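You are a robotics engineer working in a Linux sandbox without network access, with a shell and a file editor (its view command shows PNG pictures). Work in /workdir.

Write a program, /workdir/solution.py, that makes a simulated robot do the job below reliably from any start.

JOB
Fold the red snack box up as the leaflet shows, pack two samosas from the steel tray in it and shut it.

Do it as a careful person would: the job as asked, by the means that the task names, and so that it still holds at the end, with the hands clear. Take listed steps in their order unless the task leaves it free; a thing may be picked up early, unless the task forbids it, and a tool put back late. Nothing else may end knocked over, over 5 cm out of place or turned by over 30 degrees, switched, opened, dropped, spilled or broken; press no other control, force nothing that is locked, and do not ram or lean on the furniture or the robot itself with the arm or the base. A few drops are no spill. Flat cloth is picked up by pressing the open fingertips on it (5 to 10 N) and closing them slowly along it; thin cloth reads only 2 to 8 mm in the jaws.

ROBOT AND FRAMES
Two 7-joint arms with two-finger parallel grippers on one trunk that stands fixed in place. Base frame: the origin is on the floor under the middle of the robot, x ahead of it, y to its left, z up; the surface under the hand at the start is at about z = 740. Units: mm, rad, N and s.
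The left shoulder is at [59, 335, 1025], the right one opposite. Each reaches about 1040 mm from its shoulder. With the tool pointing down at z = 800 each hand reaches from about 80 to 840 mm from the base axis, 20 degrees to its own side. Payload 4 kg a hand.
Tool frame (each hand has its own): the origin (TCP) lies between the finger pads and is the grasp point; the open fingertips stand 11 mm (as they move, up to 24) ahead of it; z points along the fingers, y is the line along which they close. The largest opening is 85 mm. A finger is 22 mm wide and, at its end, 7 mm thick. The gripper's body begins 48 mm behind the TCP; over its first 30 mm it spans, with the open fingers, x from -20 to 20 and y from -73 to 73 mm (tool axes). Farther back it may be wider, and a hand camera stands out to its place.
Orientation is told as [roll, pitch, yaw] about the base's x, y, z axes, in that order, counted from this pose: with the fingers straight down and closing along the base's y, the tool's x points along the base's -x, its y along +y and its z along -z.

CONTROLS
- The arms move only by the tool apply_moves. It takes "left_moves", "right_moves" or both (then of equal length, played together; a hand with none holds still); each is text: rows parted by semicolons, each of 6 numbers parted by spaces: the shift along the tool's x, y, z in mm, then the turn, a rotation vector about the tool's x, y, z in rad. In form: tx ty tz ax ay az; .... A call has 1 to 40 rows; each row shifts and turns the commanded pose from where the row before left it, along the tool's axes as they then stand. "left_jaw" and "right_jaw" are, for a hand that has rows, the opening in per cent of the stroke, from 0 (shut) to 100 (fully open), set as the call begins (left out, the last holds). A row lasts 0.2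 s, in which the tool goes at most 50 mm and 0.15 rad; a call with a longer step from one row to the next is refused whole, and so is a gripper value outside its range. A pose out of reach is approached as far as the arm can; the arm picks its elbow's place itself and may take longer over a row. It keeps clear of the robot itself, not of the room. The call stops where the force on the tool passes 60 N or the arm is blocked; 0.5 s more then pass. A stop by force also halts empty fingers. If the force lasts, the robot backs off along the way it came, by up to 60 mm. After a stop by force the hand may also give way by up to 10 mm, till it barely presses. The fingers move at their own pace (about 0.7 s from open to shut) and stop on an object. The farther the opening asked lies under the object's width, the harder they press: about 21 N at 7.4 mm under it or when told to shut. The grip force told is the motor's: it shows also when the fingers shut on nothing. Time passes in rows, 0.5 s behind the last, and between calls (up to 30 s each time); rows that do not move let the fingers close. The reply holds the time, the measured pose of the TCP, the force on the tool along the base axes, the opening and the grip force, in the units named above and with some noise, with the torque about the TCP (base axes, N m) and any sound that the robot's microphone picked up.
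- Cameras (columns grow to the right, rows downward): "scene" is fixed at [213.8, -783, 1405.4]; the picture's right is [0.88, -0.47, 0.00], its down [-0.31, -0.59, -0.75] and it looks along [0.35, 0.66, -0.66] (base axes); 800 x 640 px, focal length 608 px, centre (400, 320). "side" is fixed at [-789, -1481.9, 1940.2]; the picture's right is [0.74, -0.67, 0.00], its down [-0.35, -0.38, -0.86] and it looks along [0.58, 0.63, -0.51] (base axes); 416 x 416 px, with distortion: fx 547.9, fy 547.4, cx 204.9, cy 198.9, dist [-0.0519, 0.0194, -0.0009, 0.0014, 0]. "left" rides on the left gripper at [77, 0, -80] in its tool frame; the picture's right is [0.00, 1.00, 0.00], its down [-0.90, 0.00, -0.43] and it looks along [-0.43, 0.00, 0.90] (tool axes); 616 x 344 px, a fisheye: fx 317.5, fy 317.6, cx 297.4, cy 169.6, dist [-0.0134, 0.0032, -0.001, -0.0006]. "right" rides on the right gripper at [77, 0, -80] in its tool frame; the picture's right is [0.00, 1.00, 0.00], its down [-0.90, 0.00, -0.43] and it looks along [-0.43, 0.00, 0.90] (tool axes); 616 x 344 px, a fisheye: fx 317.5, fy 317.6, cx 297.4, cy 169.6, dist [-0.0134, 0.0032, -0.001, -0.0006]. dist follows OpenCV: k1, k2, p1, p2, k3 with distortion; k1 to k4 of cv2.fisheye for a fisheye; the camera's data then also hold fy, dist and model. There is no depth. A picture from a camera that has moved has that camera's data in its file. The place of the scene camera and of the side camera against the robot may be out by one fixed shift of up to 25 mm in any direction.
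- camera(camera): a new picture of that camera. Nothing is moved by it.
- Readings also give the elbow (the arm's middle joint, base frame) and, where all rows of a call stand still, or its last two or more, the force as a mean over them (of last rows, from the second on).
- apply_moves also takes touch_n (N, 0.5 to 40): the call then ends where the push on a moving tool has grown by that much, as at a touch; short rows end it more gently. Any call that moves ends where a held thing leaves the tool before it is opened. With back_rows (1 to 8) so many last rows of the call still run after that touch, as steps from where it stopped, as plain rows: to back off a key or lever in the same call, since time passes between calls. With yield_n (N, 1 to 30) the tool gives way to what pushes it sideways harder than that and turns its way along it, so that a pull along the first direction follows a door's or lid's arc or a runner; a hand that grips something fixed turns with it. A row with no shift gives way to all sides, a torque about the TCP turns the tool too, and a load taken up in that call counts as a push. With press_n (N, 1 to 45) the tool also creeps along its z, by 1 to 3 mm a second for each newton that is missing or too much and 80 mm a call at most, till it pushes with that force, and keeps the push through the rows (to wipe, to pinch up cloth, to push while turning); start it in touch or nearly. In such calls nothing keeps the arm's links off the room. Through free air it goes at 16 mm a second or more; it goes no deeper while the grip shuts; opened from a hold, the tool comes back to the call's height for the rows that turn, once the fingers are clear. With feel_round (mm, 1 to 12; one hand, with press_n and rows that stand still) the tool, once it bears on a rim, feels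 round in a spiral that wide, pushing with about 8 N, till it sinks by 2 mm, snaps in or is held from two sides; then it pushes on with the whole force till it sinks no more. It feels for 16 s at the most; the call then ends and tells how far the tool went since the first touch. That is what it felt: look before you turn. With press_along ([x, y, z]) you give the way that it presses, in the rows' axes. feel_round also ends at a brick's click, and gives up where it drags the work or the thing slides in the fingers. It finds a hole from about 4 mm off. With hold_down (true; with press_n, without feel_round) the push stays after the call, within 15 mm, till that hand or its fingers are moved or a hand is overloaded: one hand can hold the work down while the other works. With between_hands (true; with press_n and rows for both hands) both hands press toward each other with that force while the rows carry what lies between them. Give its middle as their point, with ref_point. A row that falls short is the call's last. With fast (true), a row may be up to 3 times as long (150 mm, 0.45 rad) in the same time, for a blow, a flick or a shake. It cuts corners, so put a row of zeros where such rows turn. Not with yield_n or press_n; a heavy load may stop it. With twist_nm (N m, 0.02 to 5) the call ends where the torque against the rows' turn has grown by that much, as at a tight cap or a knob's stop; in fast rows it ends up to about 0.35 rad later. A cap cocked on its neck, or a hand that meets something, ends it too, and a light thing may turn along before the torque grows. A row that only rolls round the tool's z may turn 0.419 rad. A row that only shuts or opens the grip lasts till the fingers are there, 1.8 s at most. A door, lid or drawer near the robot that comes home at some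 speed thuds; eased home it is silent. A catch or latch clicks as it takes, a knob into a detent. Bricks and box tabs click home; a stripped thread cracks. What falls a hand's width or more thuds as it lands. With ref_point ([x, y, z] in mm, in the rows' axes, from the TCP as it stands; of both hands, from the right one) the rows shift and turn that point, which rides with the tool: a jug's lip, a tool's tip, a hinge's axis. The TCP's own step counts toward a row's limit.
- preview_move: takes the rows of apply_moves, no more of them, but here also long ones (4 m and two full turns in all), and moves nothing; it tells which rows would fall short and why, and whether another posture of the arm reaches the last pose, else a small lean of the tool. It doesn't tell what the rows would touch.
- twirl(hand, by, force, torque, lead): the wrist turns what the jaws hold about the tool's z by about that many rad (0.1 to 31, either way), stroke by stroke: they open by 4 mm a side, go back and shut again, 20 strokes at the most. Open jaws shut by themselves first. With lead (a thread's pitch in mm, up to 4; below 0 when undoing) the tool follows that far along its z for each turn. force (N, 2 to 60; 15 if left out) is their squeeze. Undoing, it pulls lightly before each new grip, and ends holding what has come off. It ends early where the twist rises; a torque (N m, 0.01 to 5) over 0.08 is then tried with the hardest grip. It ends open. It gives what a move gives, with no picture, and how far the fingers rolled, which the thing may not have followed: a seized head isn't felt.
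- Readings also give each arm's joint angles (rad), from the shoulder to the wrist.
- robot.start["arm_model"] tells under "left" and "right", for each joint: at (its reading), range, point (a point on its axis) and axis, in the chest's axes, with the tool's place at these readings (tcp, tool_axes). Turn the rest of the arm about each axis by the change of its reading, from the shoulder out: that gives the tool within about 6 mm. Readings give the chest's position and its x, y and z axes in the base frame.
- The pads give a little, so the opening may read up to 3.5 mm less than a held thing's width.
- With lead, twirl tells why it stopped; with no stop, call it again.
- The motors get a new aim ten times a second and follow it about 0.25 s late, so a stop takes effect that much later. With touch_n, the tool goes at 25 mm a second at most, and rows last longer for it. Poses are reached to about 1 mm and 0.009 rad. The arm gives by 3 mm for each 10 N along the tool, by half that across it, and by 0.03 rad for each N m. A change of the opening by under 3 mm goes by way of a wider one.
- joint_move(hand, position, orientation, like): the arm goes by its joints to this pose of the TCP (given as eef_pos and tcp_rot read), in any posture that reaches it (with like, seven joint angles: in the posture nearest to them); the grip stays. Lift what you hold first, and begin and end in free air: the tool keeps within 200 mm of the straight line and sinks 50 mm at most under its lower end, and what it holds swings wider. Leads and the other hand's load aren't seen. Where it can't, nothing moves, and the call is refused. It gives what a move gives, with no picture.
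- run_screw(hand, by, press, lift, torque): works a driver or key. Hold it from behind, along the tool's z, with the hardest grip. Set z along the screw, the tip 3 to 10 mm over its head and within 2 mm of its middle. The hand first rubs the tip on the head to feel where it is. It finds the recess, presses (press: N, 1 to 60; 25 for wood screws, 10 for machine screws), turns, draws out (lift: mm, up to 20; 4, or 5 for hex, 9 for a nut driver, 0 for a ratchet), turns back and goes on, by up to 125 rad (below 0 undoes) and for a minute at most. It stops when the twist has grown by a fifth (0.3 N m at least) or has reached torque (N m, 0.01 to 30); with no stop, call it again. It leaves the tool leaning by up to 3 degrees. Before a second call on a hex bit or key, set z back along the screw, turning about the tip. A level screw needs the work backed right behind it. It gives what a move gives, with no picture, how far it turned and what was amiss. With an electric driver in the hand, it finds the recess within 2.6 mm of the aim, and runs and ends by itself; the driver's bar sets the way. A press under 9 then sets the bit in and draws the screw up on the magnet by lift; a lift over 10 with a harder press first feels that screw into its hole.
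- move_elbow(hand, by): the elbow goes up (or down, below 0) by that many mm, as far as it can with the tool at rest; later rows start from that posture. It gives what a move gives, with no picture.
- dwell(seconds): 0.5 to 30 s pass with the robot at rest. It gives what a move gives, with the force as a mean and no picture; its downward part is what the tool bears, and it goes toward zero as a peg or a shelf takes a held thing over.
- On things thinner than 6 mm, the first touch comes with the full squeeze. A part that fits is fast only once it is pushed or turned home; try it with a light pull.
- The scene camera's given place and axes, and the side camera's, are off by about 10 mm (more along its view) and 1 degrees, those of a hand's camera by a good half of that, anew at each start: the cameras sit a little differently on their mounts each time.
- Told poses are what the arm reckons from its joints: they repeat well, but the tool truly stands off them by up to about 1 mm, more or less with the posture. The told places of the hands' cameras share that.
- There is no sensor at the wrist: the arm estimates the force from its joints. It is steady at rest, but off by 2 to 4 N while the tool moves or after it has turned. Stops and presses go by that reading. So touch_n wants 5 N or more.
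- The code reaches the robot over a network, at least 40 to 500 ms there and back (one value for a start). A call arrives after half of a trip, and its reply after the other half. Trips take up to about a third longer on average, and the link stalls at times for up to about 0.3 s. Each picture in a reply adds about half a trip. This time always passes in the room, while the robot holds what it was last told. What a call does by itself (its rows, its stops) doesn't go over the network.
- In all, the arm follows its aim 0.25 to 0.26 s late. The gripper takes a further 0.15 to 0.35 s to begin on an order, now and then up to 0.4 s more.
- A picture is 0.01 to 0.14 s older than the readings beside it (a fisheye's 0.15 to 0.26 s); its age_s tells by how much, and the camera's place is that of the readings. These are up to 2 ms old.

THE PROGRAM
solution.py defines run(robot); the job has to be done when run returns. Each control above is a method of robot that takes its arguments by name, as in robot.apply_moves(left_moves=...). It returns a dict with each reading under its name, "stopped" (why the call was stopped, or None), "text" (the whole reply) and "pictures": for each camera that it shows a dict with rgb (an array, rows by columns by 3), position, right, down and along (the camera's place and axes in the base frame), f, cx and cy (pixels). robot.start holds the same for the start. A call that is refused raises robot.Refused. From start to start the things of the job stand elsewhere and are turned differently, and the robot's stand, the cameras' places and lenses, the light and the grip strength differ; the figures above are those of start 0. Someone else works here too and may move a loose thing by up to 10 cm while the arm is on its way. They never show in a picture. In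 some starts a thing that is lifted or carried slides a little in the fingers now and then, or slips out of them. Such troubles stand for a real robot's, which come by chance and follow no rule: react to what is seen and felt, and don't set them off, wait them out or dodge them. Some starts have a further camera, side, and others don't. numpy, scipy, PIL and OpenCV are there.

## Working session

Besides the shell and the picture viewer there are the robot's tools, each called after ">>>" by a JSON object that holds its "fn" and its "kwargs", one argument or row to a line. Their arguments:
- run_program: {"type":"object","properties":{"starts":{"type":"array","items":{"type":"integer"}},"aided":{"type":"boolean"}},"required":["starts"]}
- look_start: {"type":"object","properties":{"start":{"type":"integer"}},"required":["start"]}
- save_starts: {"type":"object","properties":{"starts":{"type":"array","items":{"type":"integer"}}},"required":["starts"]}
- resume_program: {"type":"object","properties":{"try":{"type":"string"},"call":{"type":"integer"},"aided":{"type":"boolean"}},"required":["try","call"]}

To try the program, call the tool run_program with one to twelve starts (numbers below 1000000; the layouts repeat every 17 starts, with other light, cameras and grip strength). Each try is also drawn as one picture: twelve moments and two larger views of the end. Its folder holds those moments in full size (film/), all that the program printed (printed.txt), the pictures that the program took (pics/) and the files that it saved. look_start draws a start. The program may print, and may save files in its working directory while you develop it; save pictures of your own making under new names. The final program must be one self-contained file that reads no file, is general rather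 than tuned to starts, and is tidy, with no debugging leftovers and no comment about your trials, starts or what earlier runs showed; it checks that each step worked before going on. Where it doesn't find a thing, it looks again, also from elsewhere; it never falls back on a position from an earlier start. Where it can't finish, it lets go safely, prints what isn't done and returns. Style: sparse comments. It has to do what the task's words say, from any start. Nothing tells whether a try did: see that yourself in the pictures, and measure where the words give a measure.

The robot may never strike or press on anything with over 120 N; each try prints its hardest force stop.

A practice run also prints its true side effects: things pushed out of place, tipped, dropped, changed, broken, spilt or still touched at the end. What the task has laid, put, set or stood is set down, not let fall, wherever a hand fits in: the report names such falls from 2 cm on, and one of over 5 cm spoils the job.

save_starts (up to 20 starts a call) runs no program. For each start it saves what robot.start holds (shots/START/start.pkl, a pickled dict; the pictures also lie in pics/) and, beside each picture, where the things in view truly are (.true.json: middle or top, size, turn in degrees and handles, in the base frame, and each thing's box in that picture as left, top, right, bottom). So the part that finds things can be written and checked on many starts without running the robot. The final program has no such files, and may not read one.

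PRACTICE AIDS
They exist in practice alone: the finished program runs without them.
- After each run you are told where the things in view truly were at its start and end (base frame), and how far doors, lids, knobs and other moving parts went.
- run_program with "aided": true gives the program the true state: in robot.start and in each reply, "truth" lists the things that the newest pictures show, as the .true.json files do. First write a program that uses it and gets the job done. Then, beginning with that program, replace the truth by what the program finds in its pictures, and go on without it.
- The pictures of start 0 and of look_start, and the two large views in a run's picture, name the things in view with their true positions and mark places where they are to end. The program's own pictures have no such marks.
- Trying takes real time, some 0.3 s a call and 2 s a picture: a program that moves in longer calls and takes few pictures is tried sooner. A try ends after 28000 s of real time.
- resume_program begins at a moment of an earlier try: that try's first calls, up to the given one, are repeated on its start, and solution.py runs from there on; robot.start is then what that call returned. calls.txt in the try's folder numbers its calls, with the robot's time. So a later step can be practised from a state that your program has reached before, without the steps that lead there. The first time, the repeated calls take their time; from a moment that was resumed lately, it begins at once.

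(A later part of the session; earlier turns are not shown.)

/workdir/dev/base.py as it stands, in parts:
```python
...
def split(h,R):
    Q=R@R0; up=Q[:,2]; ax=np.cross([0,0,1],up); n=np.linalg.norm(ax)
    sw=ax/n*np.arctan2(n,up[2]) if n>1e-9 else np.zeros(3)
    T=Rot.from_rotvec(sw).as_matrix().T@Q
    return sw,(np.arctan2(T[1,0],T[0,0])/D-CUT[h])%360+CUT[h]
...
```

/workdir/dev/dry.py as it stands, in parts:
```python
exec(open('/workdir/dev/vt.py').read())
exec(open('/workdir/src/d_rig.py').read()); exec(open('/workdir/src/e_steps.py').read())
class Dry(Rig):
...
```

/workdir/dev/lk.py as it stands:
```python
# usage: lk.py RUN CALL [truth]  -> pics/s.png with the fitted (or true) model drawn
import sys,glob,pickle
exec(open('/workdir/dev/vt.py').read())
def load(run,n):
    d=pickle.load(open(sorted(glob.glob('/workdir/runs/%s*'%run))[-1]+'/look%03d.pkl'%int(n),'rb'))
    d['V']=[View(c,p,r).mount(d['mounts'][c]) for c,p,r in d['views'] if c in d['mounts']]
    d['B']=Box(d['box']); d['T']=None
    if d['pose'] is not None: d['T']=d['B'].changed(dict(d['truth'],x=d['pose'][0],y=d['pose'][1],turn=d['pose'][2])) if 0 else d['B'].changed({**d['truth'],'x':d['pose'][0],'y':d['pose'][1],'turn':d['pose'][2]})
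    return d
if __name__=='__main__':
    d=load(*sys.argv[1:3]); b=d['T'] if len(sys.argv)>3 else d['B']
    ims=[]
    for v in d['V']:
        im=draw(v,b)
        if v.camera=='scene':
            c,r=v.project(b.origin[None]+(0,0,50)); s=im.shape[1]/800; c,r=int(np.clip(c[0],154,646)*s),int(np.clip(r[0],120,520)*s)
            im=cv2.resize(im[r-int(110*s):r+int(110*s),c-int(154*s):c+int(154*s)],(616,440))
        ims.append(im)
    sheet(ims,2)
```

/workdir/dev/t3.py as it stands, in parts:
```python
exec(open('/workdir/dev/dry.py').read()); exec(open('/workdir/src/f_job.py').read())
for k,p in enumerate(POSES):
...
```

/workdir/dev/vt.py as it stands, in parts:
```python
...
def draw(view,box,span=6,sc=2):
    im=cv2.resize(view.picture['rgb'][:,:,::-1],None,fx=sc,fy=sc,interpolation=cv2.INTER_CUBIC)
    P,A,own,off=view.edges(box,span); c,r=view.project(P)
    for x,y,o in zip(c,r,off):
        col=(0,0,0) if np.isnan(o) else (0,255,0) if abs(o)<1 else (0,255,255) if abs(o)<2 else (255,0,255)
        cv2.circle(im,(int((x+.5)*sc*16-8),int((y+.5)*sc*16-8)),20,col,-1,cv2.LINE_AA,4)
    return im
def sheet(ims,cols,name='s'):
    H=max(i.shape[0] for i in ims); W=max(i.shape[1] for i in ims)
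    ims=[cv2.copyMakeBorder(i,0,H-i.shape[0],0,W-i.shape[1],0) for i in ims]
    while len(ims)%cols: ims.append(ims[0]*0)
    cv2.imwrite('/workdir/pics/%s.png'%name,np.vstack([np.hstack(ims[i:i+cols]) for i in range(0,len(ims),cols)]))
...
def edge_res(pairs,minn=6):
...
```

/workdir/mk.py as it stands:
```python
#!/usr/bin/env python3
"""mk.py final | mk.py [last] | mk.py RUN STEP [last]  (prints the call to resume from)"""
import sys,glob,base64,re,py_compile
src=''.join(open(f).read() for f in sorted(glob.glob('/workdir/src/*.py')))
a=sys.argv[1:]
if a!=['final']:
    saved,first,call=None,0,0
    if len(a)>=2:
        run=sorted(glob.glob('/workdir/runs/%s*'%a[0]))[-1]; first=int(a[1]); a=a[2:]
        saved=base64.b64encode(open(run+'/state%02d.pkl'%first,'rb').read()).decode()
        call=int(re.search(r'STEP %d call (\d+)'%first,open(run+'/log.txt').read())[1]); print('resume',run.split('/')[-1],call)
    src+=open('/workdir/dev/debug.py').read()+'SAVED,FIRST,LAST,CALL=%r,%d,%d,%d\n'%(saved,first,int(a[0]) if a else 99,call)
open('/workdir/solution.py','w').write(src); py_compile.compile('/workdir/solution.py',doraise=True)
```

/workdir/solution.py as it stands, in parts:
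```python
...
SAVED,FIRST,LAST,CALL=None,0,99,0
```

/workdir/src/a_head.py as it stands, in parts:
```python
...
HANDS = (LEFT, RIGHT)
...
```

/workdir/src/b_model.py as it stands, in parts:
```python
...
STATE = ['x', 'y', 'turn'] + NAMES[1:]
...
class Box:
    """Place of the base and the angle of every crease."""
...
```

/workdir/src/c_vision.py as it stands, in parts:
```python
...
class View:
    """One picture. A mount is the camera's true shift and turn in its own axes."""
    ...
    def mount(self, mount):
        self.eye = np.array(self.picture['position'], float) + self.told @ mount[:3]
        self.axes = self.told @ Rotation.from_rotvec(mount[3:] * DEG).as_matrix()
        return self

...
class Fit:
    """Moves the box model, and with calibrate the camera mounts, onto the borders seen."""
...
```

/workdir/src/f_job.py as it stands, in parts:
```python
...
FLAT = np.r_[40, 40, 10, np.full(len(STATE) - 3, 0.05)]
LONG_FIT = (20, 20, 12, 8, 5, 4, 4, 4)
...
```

```bash
cd /workdir/runs; for r in 057_start9 057_start1 057_start13; do ls -la --time-style=full-iso $r/look032.pkl $r/log.txt | awk '{print $7,$9}'; done; sed -n '/^STEP 8 /,/^RETREAT/p' 057_start1/log.txt | tail -11 | cut -c1-190;  sed -n '/^STEP 8 /,/^RETREAT/p' 057_start9/log.txt | tail -7 | cut -c1-190; sed -n '/^STEP 8 /,$p' 057_start13/log.txt | sed -n '14,45p' | cut -c1-190
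```

```text
05:30:58.153819246 057_start9/log.txt
05:10:43.665768021 057_start9/look032.pkl
05:34:40.393828619 057_start1/log.txt
05:10:55.269768510 057_start1/look032.pkl
05:32:43.329823682 057_start13/log.txt
05:10:44.533768057 057_start13/look032.pkl
  #234 fold_back:826 l[ 1. 88. 24.] F[-1.  1. -1.] o33 T=87 box[-1.   0.6  0.3] tilt1 
  #235 fold_back:827 l[ 1. 88. 95.] F[-0.  1. -1.] o33  box[-1.1  1.1  0.1] tilt1 
  #236 hold:610 l[  1. -15.  66.] F[-1. -1.  0.] o0 B=4 box[-1.2  2.   0.1] tilt1 
  #237 hold:611 l[ -0. -15.  16.] F[-2.  2. -1.] o0  box[-1.2  2.6  0.2] tilt1 
  #238 hold:612 l[ -0. -15.   4.] F[ 2. -1.  2.] o0  box[-1.2  3.   0.1] 
  #239 hold:618 l[ -0. -15.   3.] F[-3.  4. 36.] o0  box[-0.6  2.7  0.2] 
  #240 fold_back:829 r[   0. -155.  193.] F[0. 2. 2.] o0 B=33 Lid=52 Tk=2 box[-0.6  2.7  0.2] 
  #241 fold_back:830 r[  -0. -156.  192.] F[-1.  1.  2.] o0 B=36 Lid=48 box[-0.6  2.7  0.2] 
  #242 fold_back:831 r[   0. -245.   27.] F[ -2. -15.  14.] o0 B=0 Lid=39 box[-0.4  2.7  0.2] 
  #243 fold_back:835 r[   3. -241.   24.] F[ 0.  1. -0.] o0 B=9 Lid=23 box[ 3.4 27.5 -0.4] stopped in row 1 (left hand): the force on the tool passed its limit at 60 N (the readings are from
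RETREAT <run_path>.Blocked: stopped in row 1 (left hand): the force on the tool passed its limit at 60 N (the readings are from after the stop); the commanded pose is now the measured one
  #259 hold:612 l[  1. -15.   4.] F[-0.  1.  3.] o0 B=5 Lid=5 box[ 1.4  2.8 -0. ] 
  #260 hold:618 l[  1. -16.   3.] F[-3.  5. 35.] o0  box[ 2.1  2.2 -0. ] 
  #261 fold_back:829 r[  -1. -155.  192.] F[ 2. -3.  3.] o0 B=30 Lid=55 Tk=1 box[ 2.1  2.2 -0. ] 
  #262 fold_back:830 r[  -1. -155.  192.] F[ 1. -2.  3.] o0  box[ 2.3  2.2 -0. ] 
  #263 fold_back:831 r[  -1. -246.   28.] F[  1. -16.  13.] o0 B=0 Lid=40 Tk=-0 box[2.2 2.4 0.1] 
  #264 fold_back:835 r[   1. -232.   23.] F[ 0. -2. -2.] o0 B=7 Lid=28 Tk=1 box[ 6.9 31.  -0.3] stopped in row 1 (left hand): the force on the tool passed its limit at 60 N (the readings are
RETREAT <run_path>.Blocked: stopped in row 1 (left hand): the force on the tool passed its limit at 60 N (the readings are from after the stop); the commanded pose is now the measured one
  #220 hold:618 l[ -0. -15.   3.] F[-2.  1. 36.] o0  box[1.5 3.7 0.1] 
  #221 fold_back:829 r[   0. -155.  194.] F[ 1. -2.  1.] o0 B=34 Lid=50 Tk=2 box[1.5 3.7 0.1] 
  #222 fold_back:830 r[  -0. -156.  193.] F[ 2. -1.  3.] o0 B=33 Lid=51 box[1.5 3.7 0.1] 
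  #223 fold_back:831 r[   1. -244.   26.] F[ -1. -16.  12.] o0 B=0 Lid=39 Tk=1 box[1.5 4.1 0.2] 
  #224 fold_back:835 r[   3. -239.   25.] F[ 1.  1. -1.] o0 B=8 Lid=25 box[ 3.6 29.5  0.1] stopped in row 1 (left hand): the force on the tool passed its limit at 60 N (the readings are from
RETREAT <run_path>.Blocked: stopped in row 1 (left hand): the force on the tool passed its limit at 60 N (the readings are from after the stop); the commanded pose is now the measured one
  #225 retreat:1223 r[   4. -242.   25.] F[ 1. -0. -1.] o20  box[ 4.2 29.5 -0.1] 
  #226 retreat:1224 r[   3. -272.   66.] F[ 2. -1. -0.] o20 B=10 Lid=22 box[ 4.4 29.5  0.1] 
  #227 home:599 r[  52. -171.  177.] F[ 3. -2. -1.] o20 B=4 Lid=76 box[ 4.2 30.9  1. ] 
  #228 let_go:623 l[  5. -18.  93.] F[ 0. -0. -3.] o0  box[ 4.2 31.3  1. ] 
  #229 home:599 l[ 50. 130. 176.] F[ 1. -1. -1.] o0  box[ 3.9 31.4  1. ] 
  #230 look:632 l[ 50. 130. 176.] F[ 1. -1. -0.] o0  box[ 3.9 31.4  1. ] 
LOOK #233  err[-0.3 -1.9  0. ] Sf=89 Sn=90 Eff=90 Efn=90 Ebf=92(88) Ebn=91 F=90 T=85 I=95 B=0(4) Lid=1(76) sup 0.51/374
RETRY 8
  #234 fold_back:819 l[ 0. 88. 92.] F[ 2. -0.  1.] o40  box[ 0.2  2.5 -0.1] 
  #235 fold_back:820 r[  -1. -385.   82.] F[2. 0. 0.] o0 B=10 Lid=37 box[-1.9 21.9  0. ] 
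  #236 fold_back:821 l[ 0. 90. 27.] F[3. 0. 5.] o44 Eff=90 Lid=36 F=90 Efn=90 box[-1.5 -3.5  0. ] 
  #237 fold_back:822 l[-0. 88. 23.] F[-1. -1.  3.] o10 Eff=90 B=9 Lid=35 F=90 T=82 I=98 Efn=90 box[-1.8  0.5  0. ] 
  #238 fold_back:823 l[ 0. 92. 23.] F[ 2. -2.  3.] o10  box[-1.9  1.7 -0.1] tilt10 
  #239 fold_back:824 r[   0. -343.   11.] F[-1. -2. -1.] o0  box[-1.9  1.9 -0.1] tilt10 
  #240 fold_back:825 l[ 0. 89. 23.] F[2. 1. 5.] o10  box[-1.2  1.3  0.3] 
  #241 fold_back:826 l[ 0. 89. 23.] F[ 1. -1.  1.] o34 T=81 box[-1.2  1.3  0.3] 
  #242 fold_back:827 l[ 0. 89. 93.] F[ 1. -1. -0.] o34  box[-1.2  1.3  0.3] 
  #243 hold:610 l[ -1. -15.  65.] F[ 0.  1. -0.] o0  box[-1.4  1.3  0.2] 
  #244 hold:611 l[  0. -15.  16.] F[-0. -1. -2.] o0  box[-1.4  1.3  0.2] 
  #245 hold:612 l[  1. -15.   4.] F[ 0. -1.  0.] o0  box[-1.4  1.3  0.2] 
  #246 hold:618 l[  2. -15.   3.] F[-2.  1. 37.] o0  box[-1.4  1.3  0.2] 
  #247 fold_back:829 r[   0. -156.  190.] F[ 1. -1.  1.] o0 B=24 Lid=63 box[-1.2  1.3  0.3] 
  #248 fold_back:830 r[   0. -157.  190.] F[ 2. -0.  0.] o0  box[-1.2  1.3  0.3] 
  #249 fold_back:831 r[   2. -246.   26.] F[ -2. -18.  16.] o0 B=-0 Lid=41 box[-1.1  2.1  0.3] 
  #250 fold_back:835 r[   7. -229.   20.] F[ 1. -2.  0.] o0 B=4 Lid=30 Tk=8 box[ 1.6 37.2  0.3] stopped in row 1 (left hand): the force on the tool passed its limit at 60 N (the readings are
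RETREAT <run_path>.Blocked: stopped in row 1 (left hand): the force on the tool passed its limit at 60 N (the readings are from after the stop); the commanded pose is now the measured one
```

```bash
cd /workdir/runs && sed -n '1,/^STEP 1 /p' 057_start9/log.txt | grep -v 'look:\|home:'| cut -c1-190; for r in 057_start1 057_start13; do sed -n '1,/^STEP 0 /p' $r/log.txt | grep -v '^  #' | cut -c1-190; done
```

```text
  #5 survey:994 r[   0. -130.  240.] F[-4.  1.  2.] o85  box[-3.3 -1.  -2.4] 
  #6 survey:995 r[   0. -130.  240.] F[-4.  0.  2.] o85  box[-3.3 -1.  -2.4] 
  #8 survey:994 r[ 50. -81. 238.] F[-6.  1.  3.] o85  box[-3.3 -1.  -2.4] 
  #9 survey:995 r[ 50. -81. 238.] F[-7.  1.  2.] o85  box[-3.3 -1.  -2.4] 
  #11 survey:994 r[  0. -40. 239.] F[-4.  1. -0.] o85  box[-3.3 -1.  -2.4] 
  #12 survey:995 r[  0. -40. 239.] F[-4.  2. -1.] o85  box[-3.3 -1.  -2.4] 
  #14 survey:994 r[  -0. -100.  119.] F[-5.  2.  1.] o85  box[-3.3 -1.  -2.4] 
  #15 survey:995 r[  -0. -100.  120.] F[-6.  2.  1.] o85  box[-3.3 -1.  -2.4] 
  #18 survey:998 r[-328. -209.  298.] F[-7.  1.  2.] o85  box[-3.3 -0.6 -2. ] 
  #19 survey:994 l[-42.  33. 232.] F[-2. -2.  6.] o85  box[-3.3 -1.  -2.4] 
  #20 survey:995 l[-42.  34. 232.] F[-2. -3.  6.] o85  box[-3.3 -1.  -2.4] 
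  #22 survey:994 l[  9.  73. 234.] F[-2. -4.  6.] o85  box[-3.3 -1.  -2.4] 
  #23 survey:995 l[  9.  73. 233.] F[-2. -4.  6.] o85  box[-3.3 -1.  -2.4] 
  #25 survey:994 l[-41.  60. 235.] F[-2. -2.  4.] o85  box[-3.3 -1.  -2.4] 
  #26 survey:995 l[-41.  60. 235.] F[-1. -2.  4.] o85  box[-3.3 -1.  -2.4] 
  #28 survey:994 l[ -1.  99. 119.] F[-1. -3.  6.] o85  box[-3.3 -1.  -2.4] 
  #29 survey:995 l[ -1.  99. 119.] F[-1. -3.  6.] o85  box[-3.3 -1.  -2.4] 
  #32 survey:998 l[ 24. 577. 298.] F[-0. -3.  5.] o85  box[-3.3 -0.6 -2. ] 
LOOK #32 survey [ 590.6 -159.6   21.4] err[-0.6 -1.7 -0.6] 
{'left': array([ 1.3, -2.3, 13.7,  0.3,  0.3,  0.1]), 'right': array([-2.1,  2. ,  4. ,  0. , -0.2, -0.4]), 'scene': array([ 3. ,  4.4,  5. , -0.3, -0.6,  0.3])}
PLACE [ 590.6 -159.6   21.4] [-144  -22] [ 479.  -180.1   -0.6] [49.6 28. ]
  #33 push_blank:1073 l[111.  50. 131.] F[-2. -3.  4.] o0  box[1.2 1.1 0.2] 
  #34 push_blank:1073 r[ 100. -240.  131.] F[-6.  0.  2.] o0  box[1.2 1.2 0.1] 
LOOK #38  err[-0.8 -1.2  0. ]  sup 0.98/437
  #39 push_blank:1077 l[157.  49.   2.] F[-3. -2.  8.] o0  box[ 1.2  0.9 -0. ] 
  #40 push_blank:1077 r[ 144. -241.    1.] F[-4.  0.  0.] o0  box[ 1.2  0.9 -0. ] 
  #41 push_blank:1078 l[39. 15. 93.] F[-1. -3.  3.] o0  box[-98.3  30.8 -24. ] 
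LOOK #47  err[-0.7 -1.5 -0.4]  sup 0.90/581
PLACE [ 487.2 -168.1   -2.9] [0 0] [ 487.2 -168.1   -2.9] [32. 32.]
STEP 0 call 49 fold_side (-1,) t=101 J [ 18.  55. -53.  55.  41.  86. -57.] [-21.  31. -30.  90.  17.  64. -16.]
  #50 hold:610 l[30. 45. 65.] F[ 1. -1.  6.] o0  box[0.5 1.6 0.3] 
  #51 hold:611 l[30. 45. 16.] F[-1. -0. -1.] o0  box[0.5 1.6 0.3] 
  #52 hold:612 l[31. 45.  5.] F[ 0. -0.  1.] o0  box[0.5 1.6 0.3] 
  #53 hold:618 l[32. 44.  3.] F[ 4.  1. 42.] o0  box[1.2 0.6 0.2] 
  #54 fold_side:677 r[-108.    5.   93.] F[-4. -2.  0.] o85  box[1.2 0.6 0.2] 
LOOK #58  err[-1.1 -1.2 -0.1]  sup 0.90/404
  #59 fold_side:681 r[-108.    5.   10.] F[-3. -0.  1.] o85  box[1.1 1.3 0.1] 
  #60 fold_side:682 r[-109.    6.    0.] F[-35.   3.   8.] o86  box[1.1 1.3 0.1] 
  #61 fold_side:683 r[-78.   5.  33.] F[-3. -0.  1.] o85  box[1.1 1.3 0.1] 
  #62 fold_side:684 r[-107.    6.   27.] F[-3. -1.  1.] o85  box[1.1 1.3 0.1] 
  #63 fold_side:687 r[-109.  -29.    4.] F[-2.  1.  1.] o85  box[1.1 1.3 0.1] 
  #64 fold_side:689 r[-21. -30.  23.] F[-4. -1.  1.] o85  box[1.1 1.3 0.1] 
  #65 fold_side:691 r[-20. -29.  24.] F[-3. -2.  0.] o85  box[1.1 1.3 0.1] 
  #66 fold_side:692 r[-65. -29.  40.] F[-4. -2.  1.] o85  box[ 1.1  1.1 -0. ] 
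  #67 fold_side:693 r[-65. -50. 111.] F[-5. -1.  2.] o85  box[ 1.1  1.1 -0. ] 
LOOK #72 * err[-0.7 -1.3 -0. ]  sup 0.90/500
RETRY 0
  #73 fold_side:677 r[-107.    5.   93.] F[-4. -1. -1.] o85  box[0.6 1.3 0. ] 
LOOK #77  err[-1.1 -1.1  0. ]  sup 0.91/409
  #78 fold_side:681 r[-108.    4.   10.] F[-4.  0.  1.] o85  box[ 1.   1.1 -0. ] 
  #79 fold_side:682 r[-109.    4.    0.] F[-41.   3.  10.] o86  box[ 1.   1.1 -0. ] 
  #80 fold_side:683 r[-107.    4.    2.] F[-4. -2.  2.] o85 Ebn=1 Efn=1 box[ 1.2  0.7 -0. ] stopped in row 6 (right hand): the force on the tool passed its limit at 60 N (the readings are fr
RETREAT <run_path>.Blocked: stopped in row 6 (right hand): the force on the tool passed its limit at 60 N (the readings are from after the stop); the commanded pose is now the measured one
  #81 retreat:1223 r[-107.    4.    2.] F[-3. -2. -0.] o85  box[ 1.2  0.7 -0. ] 
  #82 retreat:1224 r[-111.    5.   52.] F[-4. -2.  1.] o85  box[ 1.2  0.7 -0. ] 
  #84 let_go:623 l[43. 40. 93.] F[1. 1. 1.] o0  box[ 6.7 -1.  -0.8] 
LOOK #89  err[-0.8 -1.2 -0.1]  sup 0.94/613
RETRY 0
  #90 hold:610 l[30. 45. 65.] F[0. 0. 2.] o0  box[0.8 1.2 0.1] 
  #91 hold:611 l[30. 44. 15.] F[ 1.  1. -0.] o0  box[0.8 1.2 0.1] 
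  #92 hold:612 l[30. 44.  5.] F[-1. -1.  0.] o0  box[0.8 1.2 0.1] 
  #93 hold:618 l[31. 44.  3.] F[ 3.  2. 42.] o0  box[1.4 0.3 0.3] 
  #94 fold_side:677 r[-108.    5.   93.] F[-3. -2.  1.] o85  box[1.2 0.3 0.3] 
LOOK #98  err[-0.9 -1.1 -0.3]  sup 0.91/412
  #99 fold_side:681 r[-107.    5.   11.] F[-3. -1.  1.] o85  box[0.8 1.2 0.3] 
  #100 fold_side:682 r[-99.   4.   1.] F[-28.  -0.   8.] o86  box[2.9 0.7 0.9] 
  #101 fold_side:683 r[-83.   3.  36.] F[-23.  -5.  10.] o86 Sn=46 box[4.1 0.2 1.1] 
  #102 fold_side:684 r[-107.    5.   28.] F[-3. -2.  1.] o85 Sn=19 box[4.1 0.2 1.1] 
  #103 fold_side:687 r[-109.  -30.    5.] F[-6. -0.  1.] o85  box[4.1 0.2 1.1] 
  #104 fold_side:689 r[-19. -29.  27.] F[-10.  -0.  14.] o86 Sn=141 Ebn=-10 Efn=-10 box[4.1 0.2 1.1] 
  #105 fold_side:691 r[-19. -29.  26.] F[-8.  0. 10.] o86 Sn=144 Ebn=-22 Efn=-22 box[4.1 0.2 1.1] 
  #106 fold_side:692 r[-64. -30.  41.] F[-5. -1.  1.] o85 Sn=84 Ebn=-8 Efn=-8 box[4.1 0.2 1.1] 
  #107 fold_side:693 r[-65. -50. 111.] F[-3. -1.  0.] o85  box[4.1 0.2 1.1] 
LOOK #112 * err[-0.5 -1.3 -0.2] Sn=83 Efn=0(-8) Ebn=1(-8) sup 0.88/442
STEP 1 call 112 fold_side (1,) t=212 J [  3.  71. -57.  83.  47.  32. -58.] [-24.  32. -34.  89.  19.  65. -19.]
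LOOK #32 survey [ 423.6 -138.6   33.9] err[ 0.4 -1.3 -0.6] 
{'left': array([ 3.7, -3.7,  0.7,  0.6, -0.4,  0.4]), 'right': array([ 1.9, -3.9, 10. ,  0.1,  0.4,  0.8])}
PLACE [ 423.6 -138.6   33.9] [-36 -38] [ 439.2 -134.4   -4.1] [17.6 37.6]
LOOK #37  err[-1.1  0.3 -0.1]  sup 0.88/170
LOOK #45  err[-0.8 -0.9 -0.8]  sup 0.93/363
PLACE [ 443.3 -125.5    7.3] [-20 -10] [ 437.3 -125.8   -2.7] [48.8 39.2]
LOOK #50  err[-0.4 -0.3 -0.2]  sup 0.94/182
LOOK #58  err[ 1.  -0.6 -0.9]  sup 0.85/381
PLACE [ 437.7 -124.4   -3.2] [0 0] [ 437.7 -124.4   -3.2] [39.2 39.2]
STEP 0 call 60 fold_side (-1,) t=136 J [ 14.  44. -46.  74.  32.  75. -56.] [-32.  32. -55. 100.  29.  64. -35.]
LOOK #32 survey [329.1 -46.3   2.1] err[-0.2 -2.6 -0.1] 
{'left': array([-1.9,  5.4, -6.9, -0.1, -0.1, -0.6]), 'right': array([  2.6,   1.6, -15.5,  -0.2,   0.5,  -0.5]), 'scene': array([ 10.2,  19.2, -21.6,   0.7,  -0.6,   0.1])}
PLACE [329.1 -46.3   2.1] [80 -6] [417.5 -47.7  -3.9] [28. 36.]
LOOK #38  err[-0.5 -2.7 -0.1]  sup 0.82/356
LOOK #47  err[-0.6 -2.5 -0.1]  sup 0.97/613
PLACE [406.3 -42.7  -1.2] [0 0] [406.3 -42.7  -1.2] [44.8 44.8]
STEP 0 call 49 fold_side (-1,) t=95 J [  8.  32. -37.  90.  21.  65. -49.] [-13.  26. -41. 102.  19.  60. -37.]
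```

```bash
cd /workdir/runs && sed -n '/^STEP 0 /,/^STEP 8 /p' 057_start1/log.txt | grep '^LOOK.*\*\|RETRY' | cut -c1-150; sed -n '/^STEP 5 /,/^RETRY/p' 057_start1/log.txt | cut -c1-150; for r in 057_start9 057_start13; do sed -n '/^STEP 2 /,/^STEP 8 /p' $r/log.txt | grep '^LOOK.*\*' | tail -3| cut -c1-150; done; for r in 057_start9 057_start1 057_start13; do echo $r; sed -n '/^STEP 6 /,/^STEP 8 /p' $r/log.txt | grep 'fold_front\|lock_front\|let_go' | sed 's/box\[[^]]*\]//;s/_front//;s/S[fn]=[0-9]* //g;s/Efn=[0-9]* //' | awk 'NR==7||NR==8||NR==9||NR==15||NR==18||(NR>=21&&NR<=30)' | cut -c1-110; done
```

```text
LOOK #81 * err[ 1.  -1.6 -0.8] Sn=82 sup 0.93/323
LOOK #103 * err[ 1.6 -1.3 -0.9] Sf=82 Sn=82 sup 0.92/248
LOOK #119 * err[ 1.2 -2.5 -0.9] Sf=77 Sn=82 Ebf=93(90) sup 0.90/275
LOOK #130 * err[ 1.1 -1.3 -0.7] Sf=77 Sn=79 Ebf=93(90) Ebn=92 sup 0.88/290
LOOK #147 * err[-1.1 -0.3 -0.7] Sf=80 Sn=80 Eff=80 Ebf=91 Ebn=93 sup 0.81/208
LOOK #158 * err[-0.6 -0.4 -0.9] Sf=81 Sn=80 Eff=80 Efn=31(80) Ebf=91 Ebn=94(91) sup 0.79/195
RETRY 5
LOOK #169 * err[-0.5 -0.4 -1. ] Sf=80 Sn=80 Eff=80 Efn=29(82) Ebf=91 Ebn=94(91) sup 0.79/196
RETRY 5
LOOK #180 * err[-0.6 -0.5 -1. ] Sf=81 Sn=78 Eff=80 Efn=85 Ebf=91 Ebn=94(91) sup 0.80/195
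LOOK #197 * err[-0.9 -0.2 -0.8] Sf=83 Sn=82 Eff=81 Efn=83 Ebf=91 Ebn=95(91) F=49 T=37(21) I=31(48) sup 0.76/164
LOOK #226 * err[ 0.2 -0.8 -0.8] Sf=91 Sn=90 Eff=90 Efn=90 Ebf=92 Ebn=93 F=88 T=89 I=94(90) sup 0.86/443
STEP 5 call 147 fold_ear (-1, 1) t=339 J [ 14.  44. -44.  74.  29.  74. -56.] [-29.  51. -38. 120.  -8.  16.  10.]
  #148 fold_ear:715 l[-134.  130.  110.] F[-1.  2. -0.] o0  box[1.1 0.3 0.7] 
  #149 look:632 l[-134.  130.  109.] F[-1.  2.  0.] o0  box[1.1 0.3 0.7] 
LOOK #151  err[-1.6 -2.9 -1. ] Sf=80 Sn=79 Eff=78 Ebf=94(90) Ebn=93 sup 0.81/176
  #152 fold_ear:718 l[-61.  70.  10.] F[-0.  2.  1.] o0 Sn=83 Efn=138 box[1.5 3.  1. ] 
  #153 fold_ear:719 l[-60.  70.  10.] F[-1.  2.  0.] o0  box[1.1 2.9 1. ] 
  #154 fold_ear:720 l[-69. 120. 100.] F[-1.  2.  0.] o0 Efn=80 box[1.1 2.9 1. ] 
  #155 home:599 l[ 51. 130. 174.] F[ 1.  0. -0.] o0  box[1.1 2.9 1. ] 
  #156 look:632 l[ 51. 130. 174.] F[1. 1. 0.] o0  box[1.1 2.9 1. ] 
LOOK #158 * err[-0.6 -0.4 -0.9] Sf=81 Sn=80 Eff=80 Efn=31(80) Ebf=91 Ebn=94(91) sup 0.79/195
RETRY 5
LOOK #199 * err[-0.7 -1.1 -0.3] Sf=79 Sn=82 Eff=81 Efn=81 Ebf=89 Ebn=92 sup 0.80/334
LOOK #218 * err[-0.9  0.1 -0.1] Sf=82 Sn=84 Eff=80 Efn=78(82) Ebf=88 Ebn=92 F=50 T=35(22) I=29(44) sup 0.81/325
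LOOK #247 * err[-1.2 -1.3 -0.1] Sf=89 Sn=89 Eff=90 Efn=90 Ebf=90 Ebn=92 F=89 T=86(89) I=97(90) sup 0.94/740
LOOK #159 * err[-0.7 -2.6 -0. ] Sf=78 Sn=82 Eff=79 Efn=78 Ebf=91(89) Ebn=94(91) sup 0.85/433
LOOK #178 * err[-1.7 -2.   0.3] Sf=80 Sn=84 Eff=79 Efn=77(81) Ebf=90 Ebn=94(91) F=51 T=25(23) I=39(44) sup 0.82/369
LOOK #207 * err[-0.7 -2.1  0.2] Sf=88 Sn=90 Eff=90 Efn=90 Ebf=91(89) Ebn=92 F=89 T=91(85) I=93 sup 0.95/674
057_start9
  #209 fold:746 l[  0. 199.  10.] F[-3. 12.  4.] o0 F=-0 T=17 I=4  
  #210 fold:749 l[-0. 81. 86.] F[1. 1. 2.] o0 F=77 T=37 I=12 Eff=86  
  #211 fold:755 l[ 0. 62. 47.] F[-0. -5. 10.] o0 F=90 T=40 I=73 Eff=93  
  #221 lock:772 l[ 0. 66. 61.] F[1. 5. 1.] o85 F=82 Eff=88  
  #224 lock:778 l[-1. 73. 42.] F[-1.  2.  4.] o46 F=89 I=68 Eff=94  
  #227 lock:778 l[-0. 73. 38.] F[ 0. -1.  4.] o42 T=33 I=72  
  #228 lock:778 l[-0. 75. 36.] F[-1. -1.  7.] o38 F=90 T=31 I=84 Eff=92  
  #229 lock:778 l[ 0. 77. 34.] F[-1. -1.  9.] o35 F=89 I=93 Eff=90  
  #230 lock:778 l[ 0. 78. 32.] F[-1. -1. 13.] o31 I=102  
  #231 lock:778 l[-0. 81. 31.] F[-2. -3. 13.] o26 T=32 I=109  
  #232 lock:778 l[ 0. 83. 30.] F[-2. -3. 17.] o21 T=35 I=113  
  #233 lock:779 l[ 0. 88. 25.] F[-3.  1. 14.] o9 F=91 T=57 I=122  
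  #234 let_go:623 r[  2. -50.  77.] F[-1. -1. -0.] o0 T=59 I=121  
  #235 lock:783 r[-75.  85.  70.] F[ 1. -0. -0.] o0 I=120  
  #236 lock:784 r[-75.  85.  54.] F[-5. -3. 35.] o0 T=61 I=119  
057_start1
  #189 fold:746 l[ -1. 199.   9.] F[-2. 13.  3.] o0 F=-0 T=16 I=3  
  #190 fold:749 l[-0. 81. 86.] F[0. 2. 3.] o0 Eff=86 F=75 T=42 I=13  
  #191 fold:755 l[-0. 62. 46.] F[-1. -0. 12.] o0 Eff=94 F=91 T=36 I=78  
  #200 lock:772 l[ 1. 66. 62.] F[-1.  4.  1.] o85 Eff=88 F=83  
  #203 lock:778 l[ 0. 74. 42.] F[-2.  1.  1.] o46 Eff=90 F=88 T=28 I=69  
  #206 lock:778 l[ 0. 75. 37.] F[-0.  3.  2.] o43 I=78  
  #207 lock:778 l[-0. 76. 34.] F[-1.  1.  2.] o39 F=88 I=87  
  #208 lock:778 l[ 0. 77. 32.] F[-2.  1.  6.] o35 T=31 I=97  
  #209 lock:778 l[-0. 79. 29.] F[-3.  1.  8.] o31 I=104  
  #210 lock:778 l[ 0. 82. 28.] F[-2. -0.  8.] o25 T=35 I=110  
  #211 lock:778 l[ 0. 84. 24.] F[-2. -0.  7.] o19 T=43 I=116  
  #212 lock:779 l[ 0. 89. 21.] F[-3.  2.  7.] o9 F=91 T=57 I=122  
  #213 let_go:623 r[  5. -49.  79.] F[0. 1. 0.] o0 T=59 I=120  
  #214 lock:783 r[-75.  85.  70.] F[ 1. -2.  3.] o0 T=60  
  #215 lock:784 r[-75.  84.  53.] F[-4. -3. 36.] o0 T=61 I=118  
057_start13
  #169 fold:746 l[  1. 199.  10.] F[-2. 14.  5.] o0 F=-0 T=19 I=1  
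  #170 fold:749 l[ 0. 81. 86.] F[1. 2. 2.] o0 Eff=85 F=75 T=44 I=10  
  #171 fold:755 l[ 1. 61. 52.] F[-2. -1. 24.] o0 Eff=100 F=91 T=35 I=64  
  #181 lock:772 l[ 1. 65. 61.] F[-1.  4. -1.] o85 Eff=88 F=85  
  #184 lock:778 l[ 1. 76. 44.] F[0. 1. 2.] o49 F=89 T=30 I=62  stopped in row 3 (left hand): the held thing le
  #187 lock:778 l[ 1. 76. 36.] F[-2.  4. 11.] o36 F=91 T=26 I=91  
  #188 lock:778 l[ 1. 79. 33.] F[-1.  3. 12.] o34 Eff=89 F=88 T=28 I=98  
  #189 lock:778 l[ 0. 81. 29.] F[-0.  3. 14.] o28 T=32 I=106  
  #190 lock:778 l[ 1. 83. 26.] F[-2.  1. 14.] o23 T=37 I=112  
  #191 lock:778 l[ 1. 86. 23.] F[ 0.  2. 12.] o16 F=90 T=47 I=118  
  #192 lock:779 l[ 1. 89. 21.] F[-1.  4. 12.] o9 T=58 I=121  
  #193 let_go:623 r[  2. -48.  78.] F[ 2. -2. -3.] o0 T=59  
  #194 lock:783 r[-75.  85.  69.] F[ 2. -2. -1.] o0 T=60 I=120  
  #195 lock:784 r[-75.  85.  53.] F[-2. -4. 32.] o0 T=61 I=119  
  #196 lock:786 l[ 1. 89. 21.] F[1. 1. 2.] o14 F=90 T=70 I=105  tilt1 
```

```bash
cd /workdir && cat > dev/t4.py <<'E'
exec(open('/workdir/dev/lk.py').read().split("if __name__")[0])
d=load('057_start1/'[:-1]+'*' if 0 else '057_start1',32) if 0 else None
import os
def ld(run,n):
    d=pickle.load(open('/workdir/runs/%s/look%03d.pkl'%(run,n),'rb')); return d
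d=ld('057_start1',32); m=dict(d['mounts'],scene=np.zeros(6)); V=[View(c,p,r).mount(m[c]) for c,p,r in d['views']]
b=Box(d['box']); print([v.camera for v in V])
ims=[cv2.resize(draw(v,b),(616,344)) for v in V]
sheet([ims[i] for i in (0,2,4,6,9,10)],2)
E
python3 dev/t4.py; sed -i "s#sorted(glob.glob('/workdir/runs/%s\*'%run))\[-1\]#sorted(glob.glob('/workdir/runs/%s*'%run),key=len)[0]#" dev/lk.py; sed -i "s#sorted(glob.glob('/workdir/runs/%s\*'%a\[0\]))\[-1\]#sorted(glob.glob('/workdir/runs/%s*'%a[0]),key=len)[0]#" mk.py
```

```text
['scene', 'right', 'right', 'right', 'right', 'scene', 'left', 'left', 'left', 'left', 'scene']
```

View /workdir/pics/s.png

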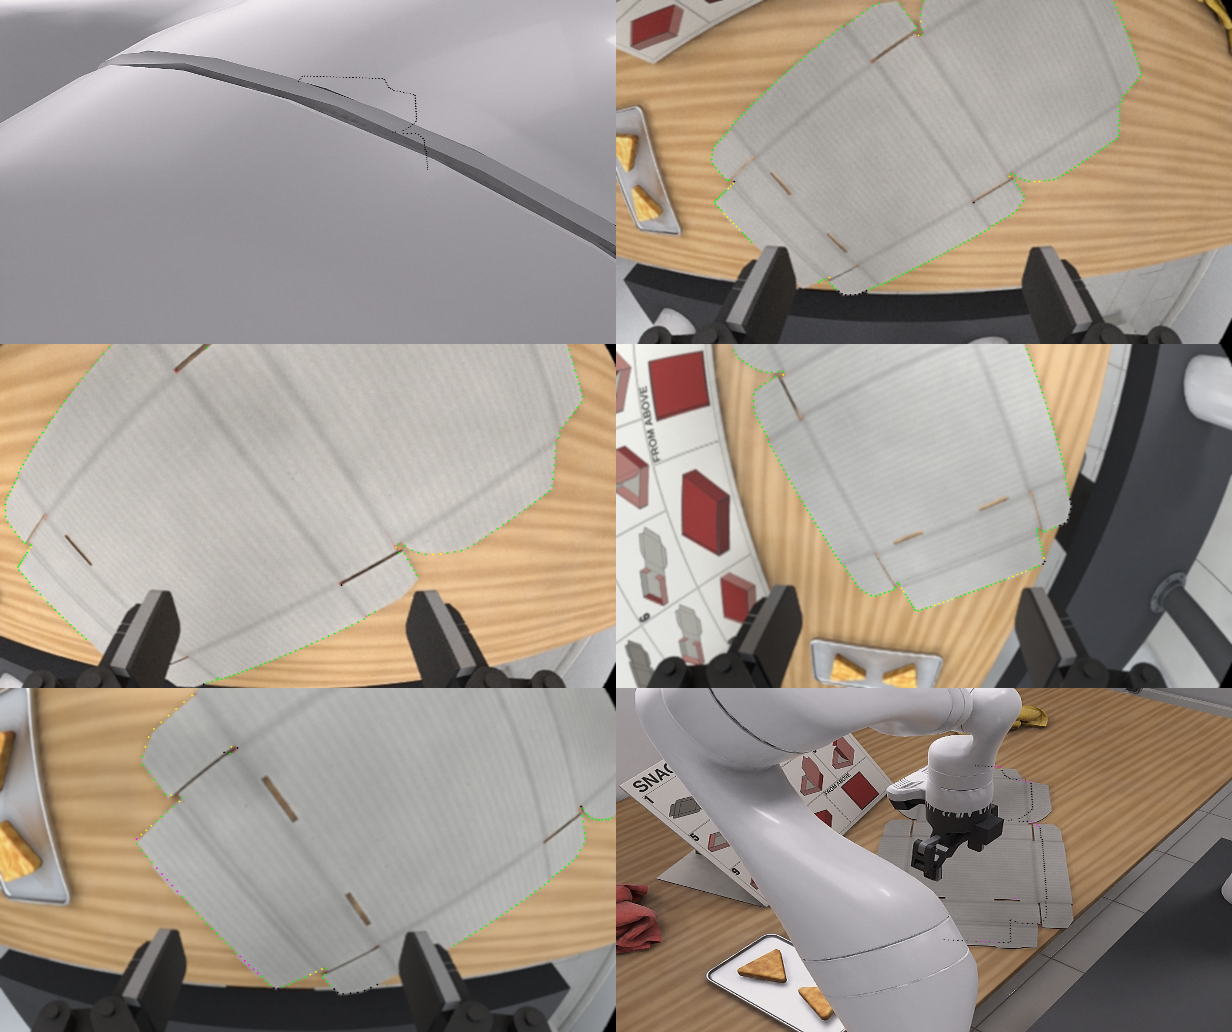

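```bash
cd /workdir
python3 - <<'E'
exec(open('/workdir/dev/vt.py').read())
for k in range(17):
    S=pickle.load(open('/workdir/shots/%d/start.pkl'%k,'rb')); p=S['pictures']; print(k,np.array(p['scene']['position']).round(),np.array(p['scene']['along']).round(1),p['scene']['rgb'].shape[:2],round(p['scene']['f']),'side' in p and np.array(p['side']['position']).round(),p['left']['rgb'].shape[:2],round(p['left']['f']),p['left'].get('model'))
E
cat > dev/t4.py <<'E'
exec(open('/workdir/dev/lk.py').read().split("if __name__")[0]); exec(open('/workdir/src/d_rig.py').read()); exec(open('/workdir/src/e_steps.py').read()); exec(open('/workdir/src/f_job.py').read())
pairs=[]
for run in ('056_start14','057_start9','057_start1','057_start13'):
    d=load(run,32); V=[v for v in d['V'] if v.camera!='scene']
    print(run,d['pose'])
    for h in HANDS:
        f=Fit([v for v in V if v.camera==h],d['B'],FLAT,Z,True,LONG_FIT); print('  ',h,f.box.values[:3]-d['pose'],[round(f.sigma[k],2) for k in STATE[:3]],f.mounts[h])
    f=Fit(V,d['B'],FLAT,Z,True,LONG_FIT)
    print('   per view',*[(Fit([v],f.box,FLAT,f.mounts,spans=(4,4)).box.values[:3]-f.box.values[:3]).round(1) for v in V])
    pairs+=[(v.mount(f.mounts[v.camera]),f.box) for v in V]
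edge_res(pairs,60)
E
python3 dev/t4.py
```

```text
0 [ 214. -783. 1405.] [ 0.4  0.7 -0.7] (640, 800) 608 [ -789. -1482.  1940.] (344, 616) 318 fisheye
1 [  29.  424. 1529.] [ 0.4 -0.5 -0.7] (640, 800) 879 [ 327. -763. 1530.] (344, 616) 318 fisheye
2 [ 333. -715. 1480.] [ 0.2  0.7 -0.7] (640, 800) 663 [-392.  395. 1709.] (344, 616) 318 fisheye
3 [ 388. -740. 1426.] [ 0.2  0.7 -0.7] (640, 800) 601 [ -177. -1154.  1879.] (344, 616) 318 fisheye
4 [  57.  500. 1455.] [ 0.5 -0.5 -0.7] (640, 800) 879 [ 135. -577. 1454.] (344, 616) 318 fisheye
5 [    7. -1154.  1584.] [ 0.3  0.7 -0.6] (640, 800) 879 [ -843. -1483.  2083.] (344, 616) 318 fisheye
6 [ 595.  457. 1510.] [-0.3 -0.6 -0.8] (640, 800) 733 [ -727. -1412.  2164.] (344, 616) 318 fisheye
7 [  121. -1052.  1507.] [ 0.2  0.8 -0.6] (640, 800) 879 [  -84. -1810.  1947.] (344, 616) 318 fisheye
8 [  -4. -782. 1453.] [ 0.5  0.5 -0.7] (640, 800) 661 [ -396. -1216.  1922.] (344, 616) 318 fisheye
9 [  152. -1082.  1673.] [ 0.3  0.7 -0.6] (640, 800) 879 [ -115. -1749.  2216.] (344, 616) 318 fisheye
10 [ 338. -633. 1551.] [ 0.2  0.5 -0.9] (640, 800) 727 [ 888.  462. 1879.] (344, 616) 318 fisheye
11 [ 337. -818. 1460.] [ 0.1  0.7 -0.7] (640, 800) 666 [ -44.  325. 1489.] (344, 616) 318 fisheye
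12 [ 103.  288. 1613.] [ 0.3 -0.4 -0.9] (640, 800) 674 [ 817. -330. 1615.] (344, 616) 318 fisheye
13 [ 820.  483. 1421.] [-0.6 -0.4 -0.7] (640, 800) 744 [-202. -563. 1829.] (344, 616) 318 fisheye
14 [ 318. -746. 1340.] [ 0.1  0.8 -0.6] (640, 800) 646 [ -279. -1222.  1714.] (344, 616) 318 fisheye
15 [ 297. -918. 1337.] [ 0.1  0.8 -0.6] (640, 800) 630 [  219. -1564.  1709.] (344, 616) 318 fisheye
16 [  63.  351. 1603.] [ 0.4 -0.4 -0.8] (640, 800) 724 [ 833.  232. 1604.] (344, 616) 318 fisheye
056_start14 [411.   -45.67   1.88]
   left [ 1.45 -0.57  0.3 ] [np.float64(0.38), np.float64(0.28), np.float64(0.33)] [-3.13  2.56 -0.88 -0.16  0.29  0.69]
   right [ 1.51 -0.61 -0.22] [np.float64(0.51), np.float64(0.3), np.float64(0.44)] [-1.65 -7.31 18.23  0.08 -0.12  0.13]
   per view [-0.  -0.4  0. ] [-0.  0.  0.] [ 0.1  0.1 -0. ] [-0.4  0.2  0. ] [0.1 0.3 0. ] [ 0.  -0.1  0. ] [-0.1  0.1  0. ] [-0.  -0.2  0. ]
057_start9 [ 591.24 -157.93   22.  ]
   left [-0.43 -1.53 -0.2 ] [np.float64(0.25), np.float64(0.27), np.float64(0.31)] [ 1.3  -1.86 13.71  0.33  0.34 -0.3 ]
   right [-0.32 -1.76 -0.79] [np.float64(0.65), np.float64(0.35), np.float64(0.45)] [-1.76  2.05  4.01  0.04 -0.22 -0.26]
   per view [ 0.1  0.  -0.1] [ 0.1 -0.  -0. ] [-0.2 -0.   0. ] [ 0.  -0.4  0. ] [-0.2  0.3  0. ] [0.2 0.3 0. ] [ 0.1 -0.1 -0. ] [-0.4 -0.2  0. ]
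057_start1 [ 423.21 -137.28   34.51]
   left [ 0.92 -0.94  0.26] [np.float64(0.27), np.float64(0.27), np.float64(0.34)] [ 2.66 -3.17  0.5   0.66 -0.13 -0.4 ]
   right [-0.49 -1.75 -0.03] [np.float64(0.72), np.float64(0.35), np.float64(0.47)] [ 1.01 -3.79 10.11  0.1   0.6   0.28]
   per view [-0.1 -0.1 -0. ] [0.1 0.2 0. ] [-0.2 -0.2  0. ] [ 0.2 -0.5 -0. ] [-0.1  0.3 -0.1] [-0.   0.5  0. ] [ 0.2 -0.1  0. ] [-0.6 -0.5  0.1]
057_start13 [329.33 -43.67   2.19]
   left [-0.46 -2.98 -0.29] [np.float64(0.38), np.float64(0.31), np.float64(0.37)] [-1.57  5.19 -6.79 -0.11 -0.16 -0.45]
   right [ 0.18 -2.33 -0.34] [np.float64(0.67), np.float64(0.29), np.float64(0.43)] [  3.06   1.65 -15.49  -0.21   0.39  -0.29]
   per view [ 0.   0.3 -0. ] [0.  0.2 0. ] [ 0.3  0.3 -0. ] [-0.3  0.1  0. ] [ 0.1 -0.4 -0. ] [ 0.1 -0.2  0. ] [-0.3 -0.2  0. ] [-0.3 -0.2  0.1]
('flap', 1, 'g') 65 0.0 (0.5) [  82. -334.] | ('flap', 2, 'g') 382 -0.0 (0.4) [  -5. -354.] | ('flap', 3, 'g') 103 0.1 (0.6) [ -82. -333.] | ('inner', 1, 'g') 176 0.2 (0.8) [ 92. 171.] | ('inner', 2, 'g') 676 0.1 (1.4) [ -0. 196.] | ('inner', 3, 'g') 175 0.3 (0.8) [-92. 170.] | (('ear', -1, -1), 1, 'g') 144 -0.1 (0.3) [-144. -106.] | (('ear', -1, -1), 2, 'g') 75 -0.1 (0.4) [-138. -134.] | (('ear', -1, -1), 3, 'g') 122 0.0 (0.4) [-117. -144.] | (('ear', -1, 1), 1, 'g') 104 -0.2 (0.4) [-144.  107.] | (('ear', -1, 1), 3, 'g') 111 0.2 (0.3) [-115.  149.] | (('ear', 1, -1), 1, 'g') 120 -0.0 (0.2) [ 144. -107.] | (('ear', 1, -1), 3, 'g') 87 -0.0 (0.3) [ 117. -144.] | (('ear', 1, 1), 1, 'g') 118 -0.1 (0.3) [144. 109.] | (('ear', 1, 1), 3, 'g') 101 0.1 (0.3) [116. 149.] | (('side', -1), 1, 'g') 627 0.0 (0.3) [-146.   -1.] | (('side', 1), 1, 'g') 655 0.0 (0.2) [146.  -0.] | (('wing', -1), 3, 'g') 96 -0.5 (0.4) [-127. -178.] | (('wing', -1), 4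, 'g') 333 0.0 (0.3) [-133. -239.] | (('wing', -1), 5, 'g') 131 0.3 (0.5) [-113. -298.] | (('wing', 1), 3, 'g') 62 -0.4 (0.3) [ 127. -178.] | (('wing', 1), 4, 'g') 181 0.1 (0.2) [ 133. -235.] | (('wing', 1), 5, 'g') 71 0.1 (0.5) [ 112. -298.] | 
```

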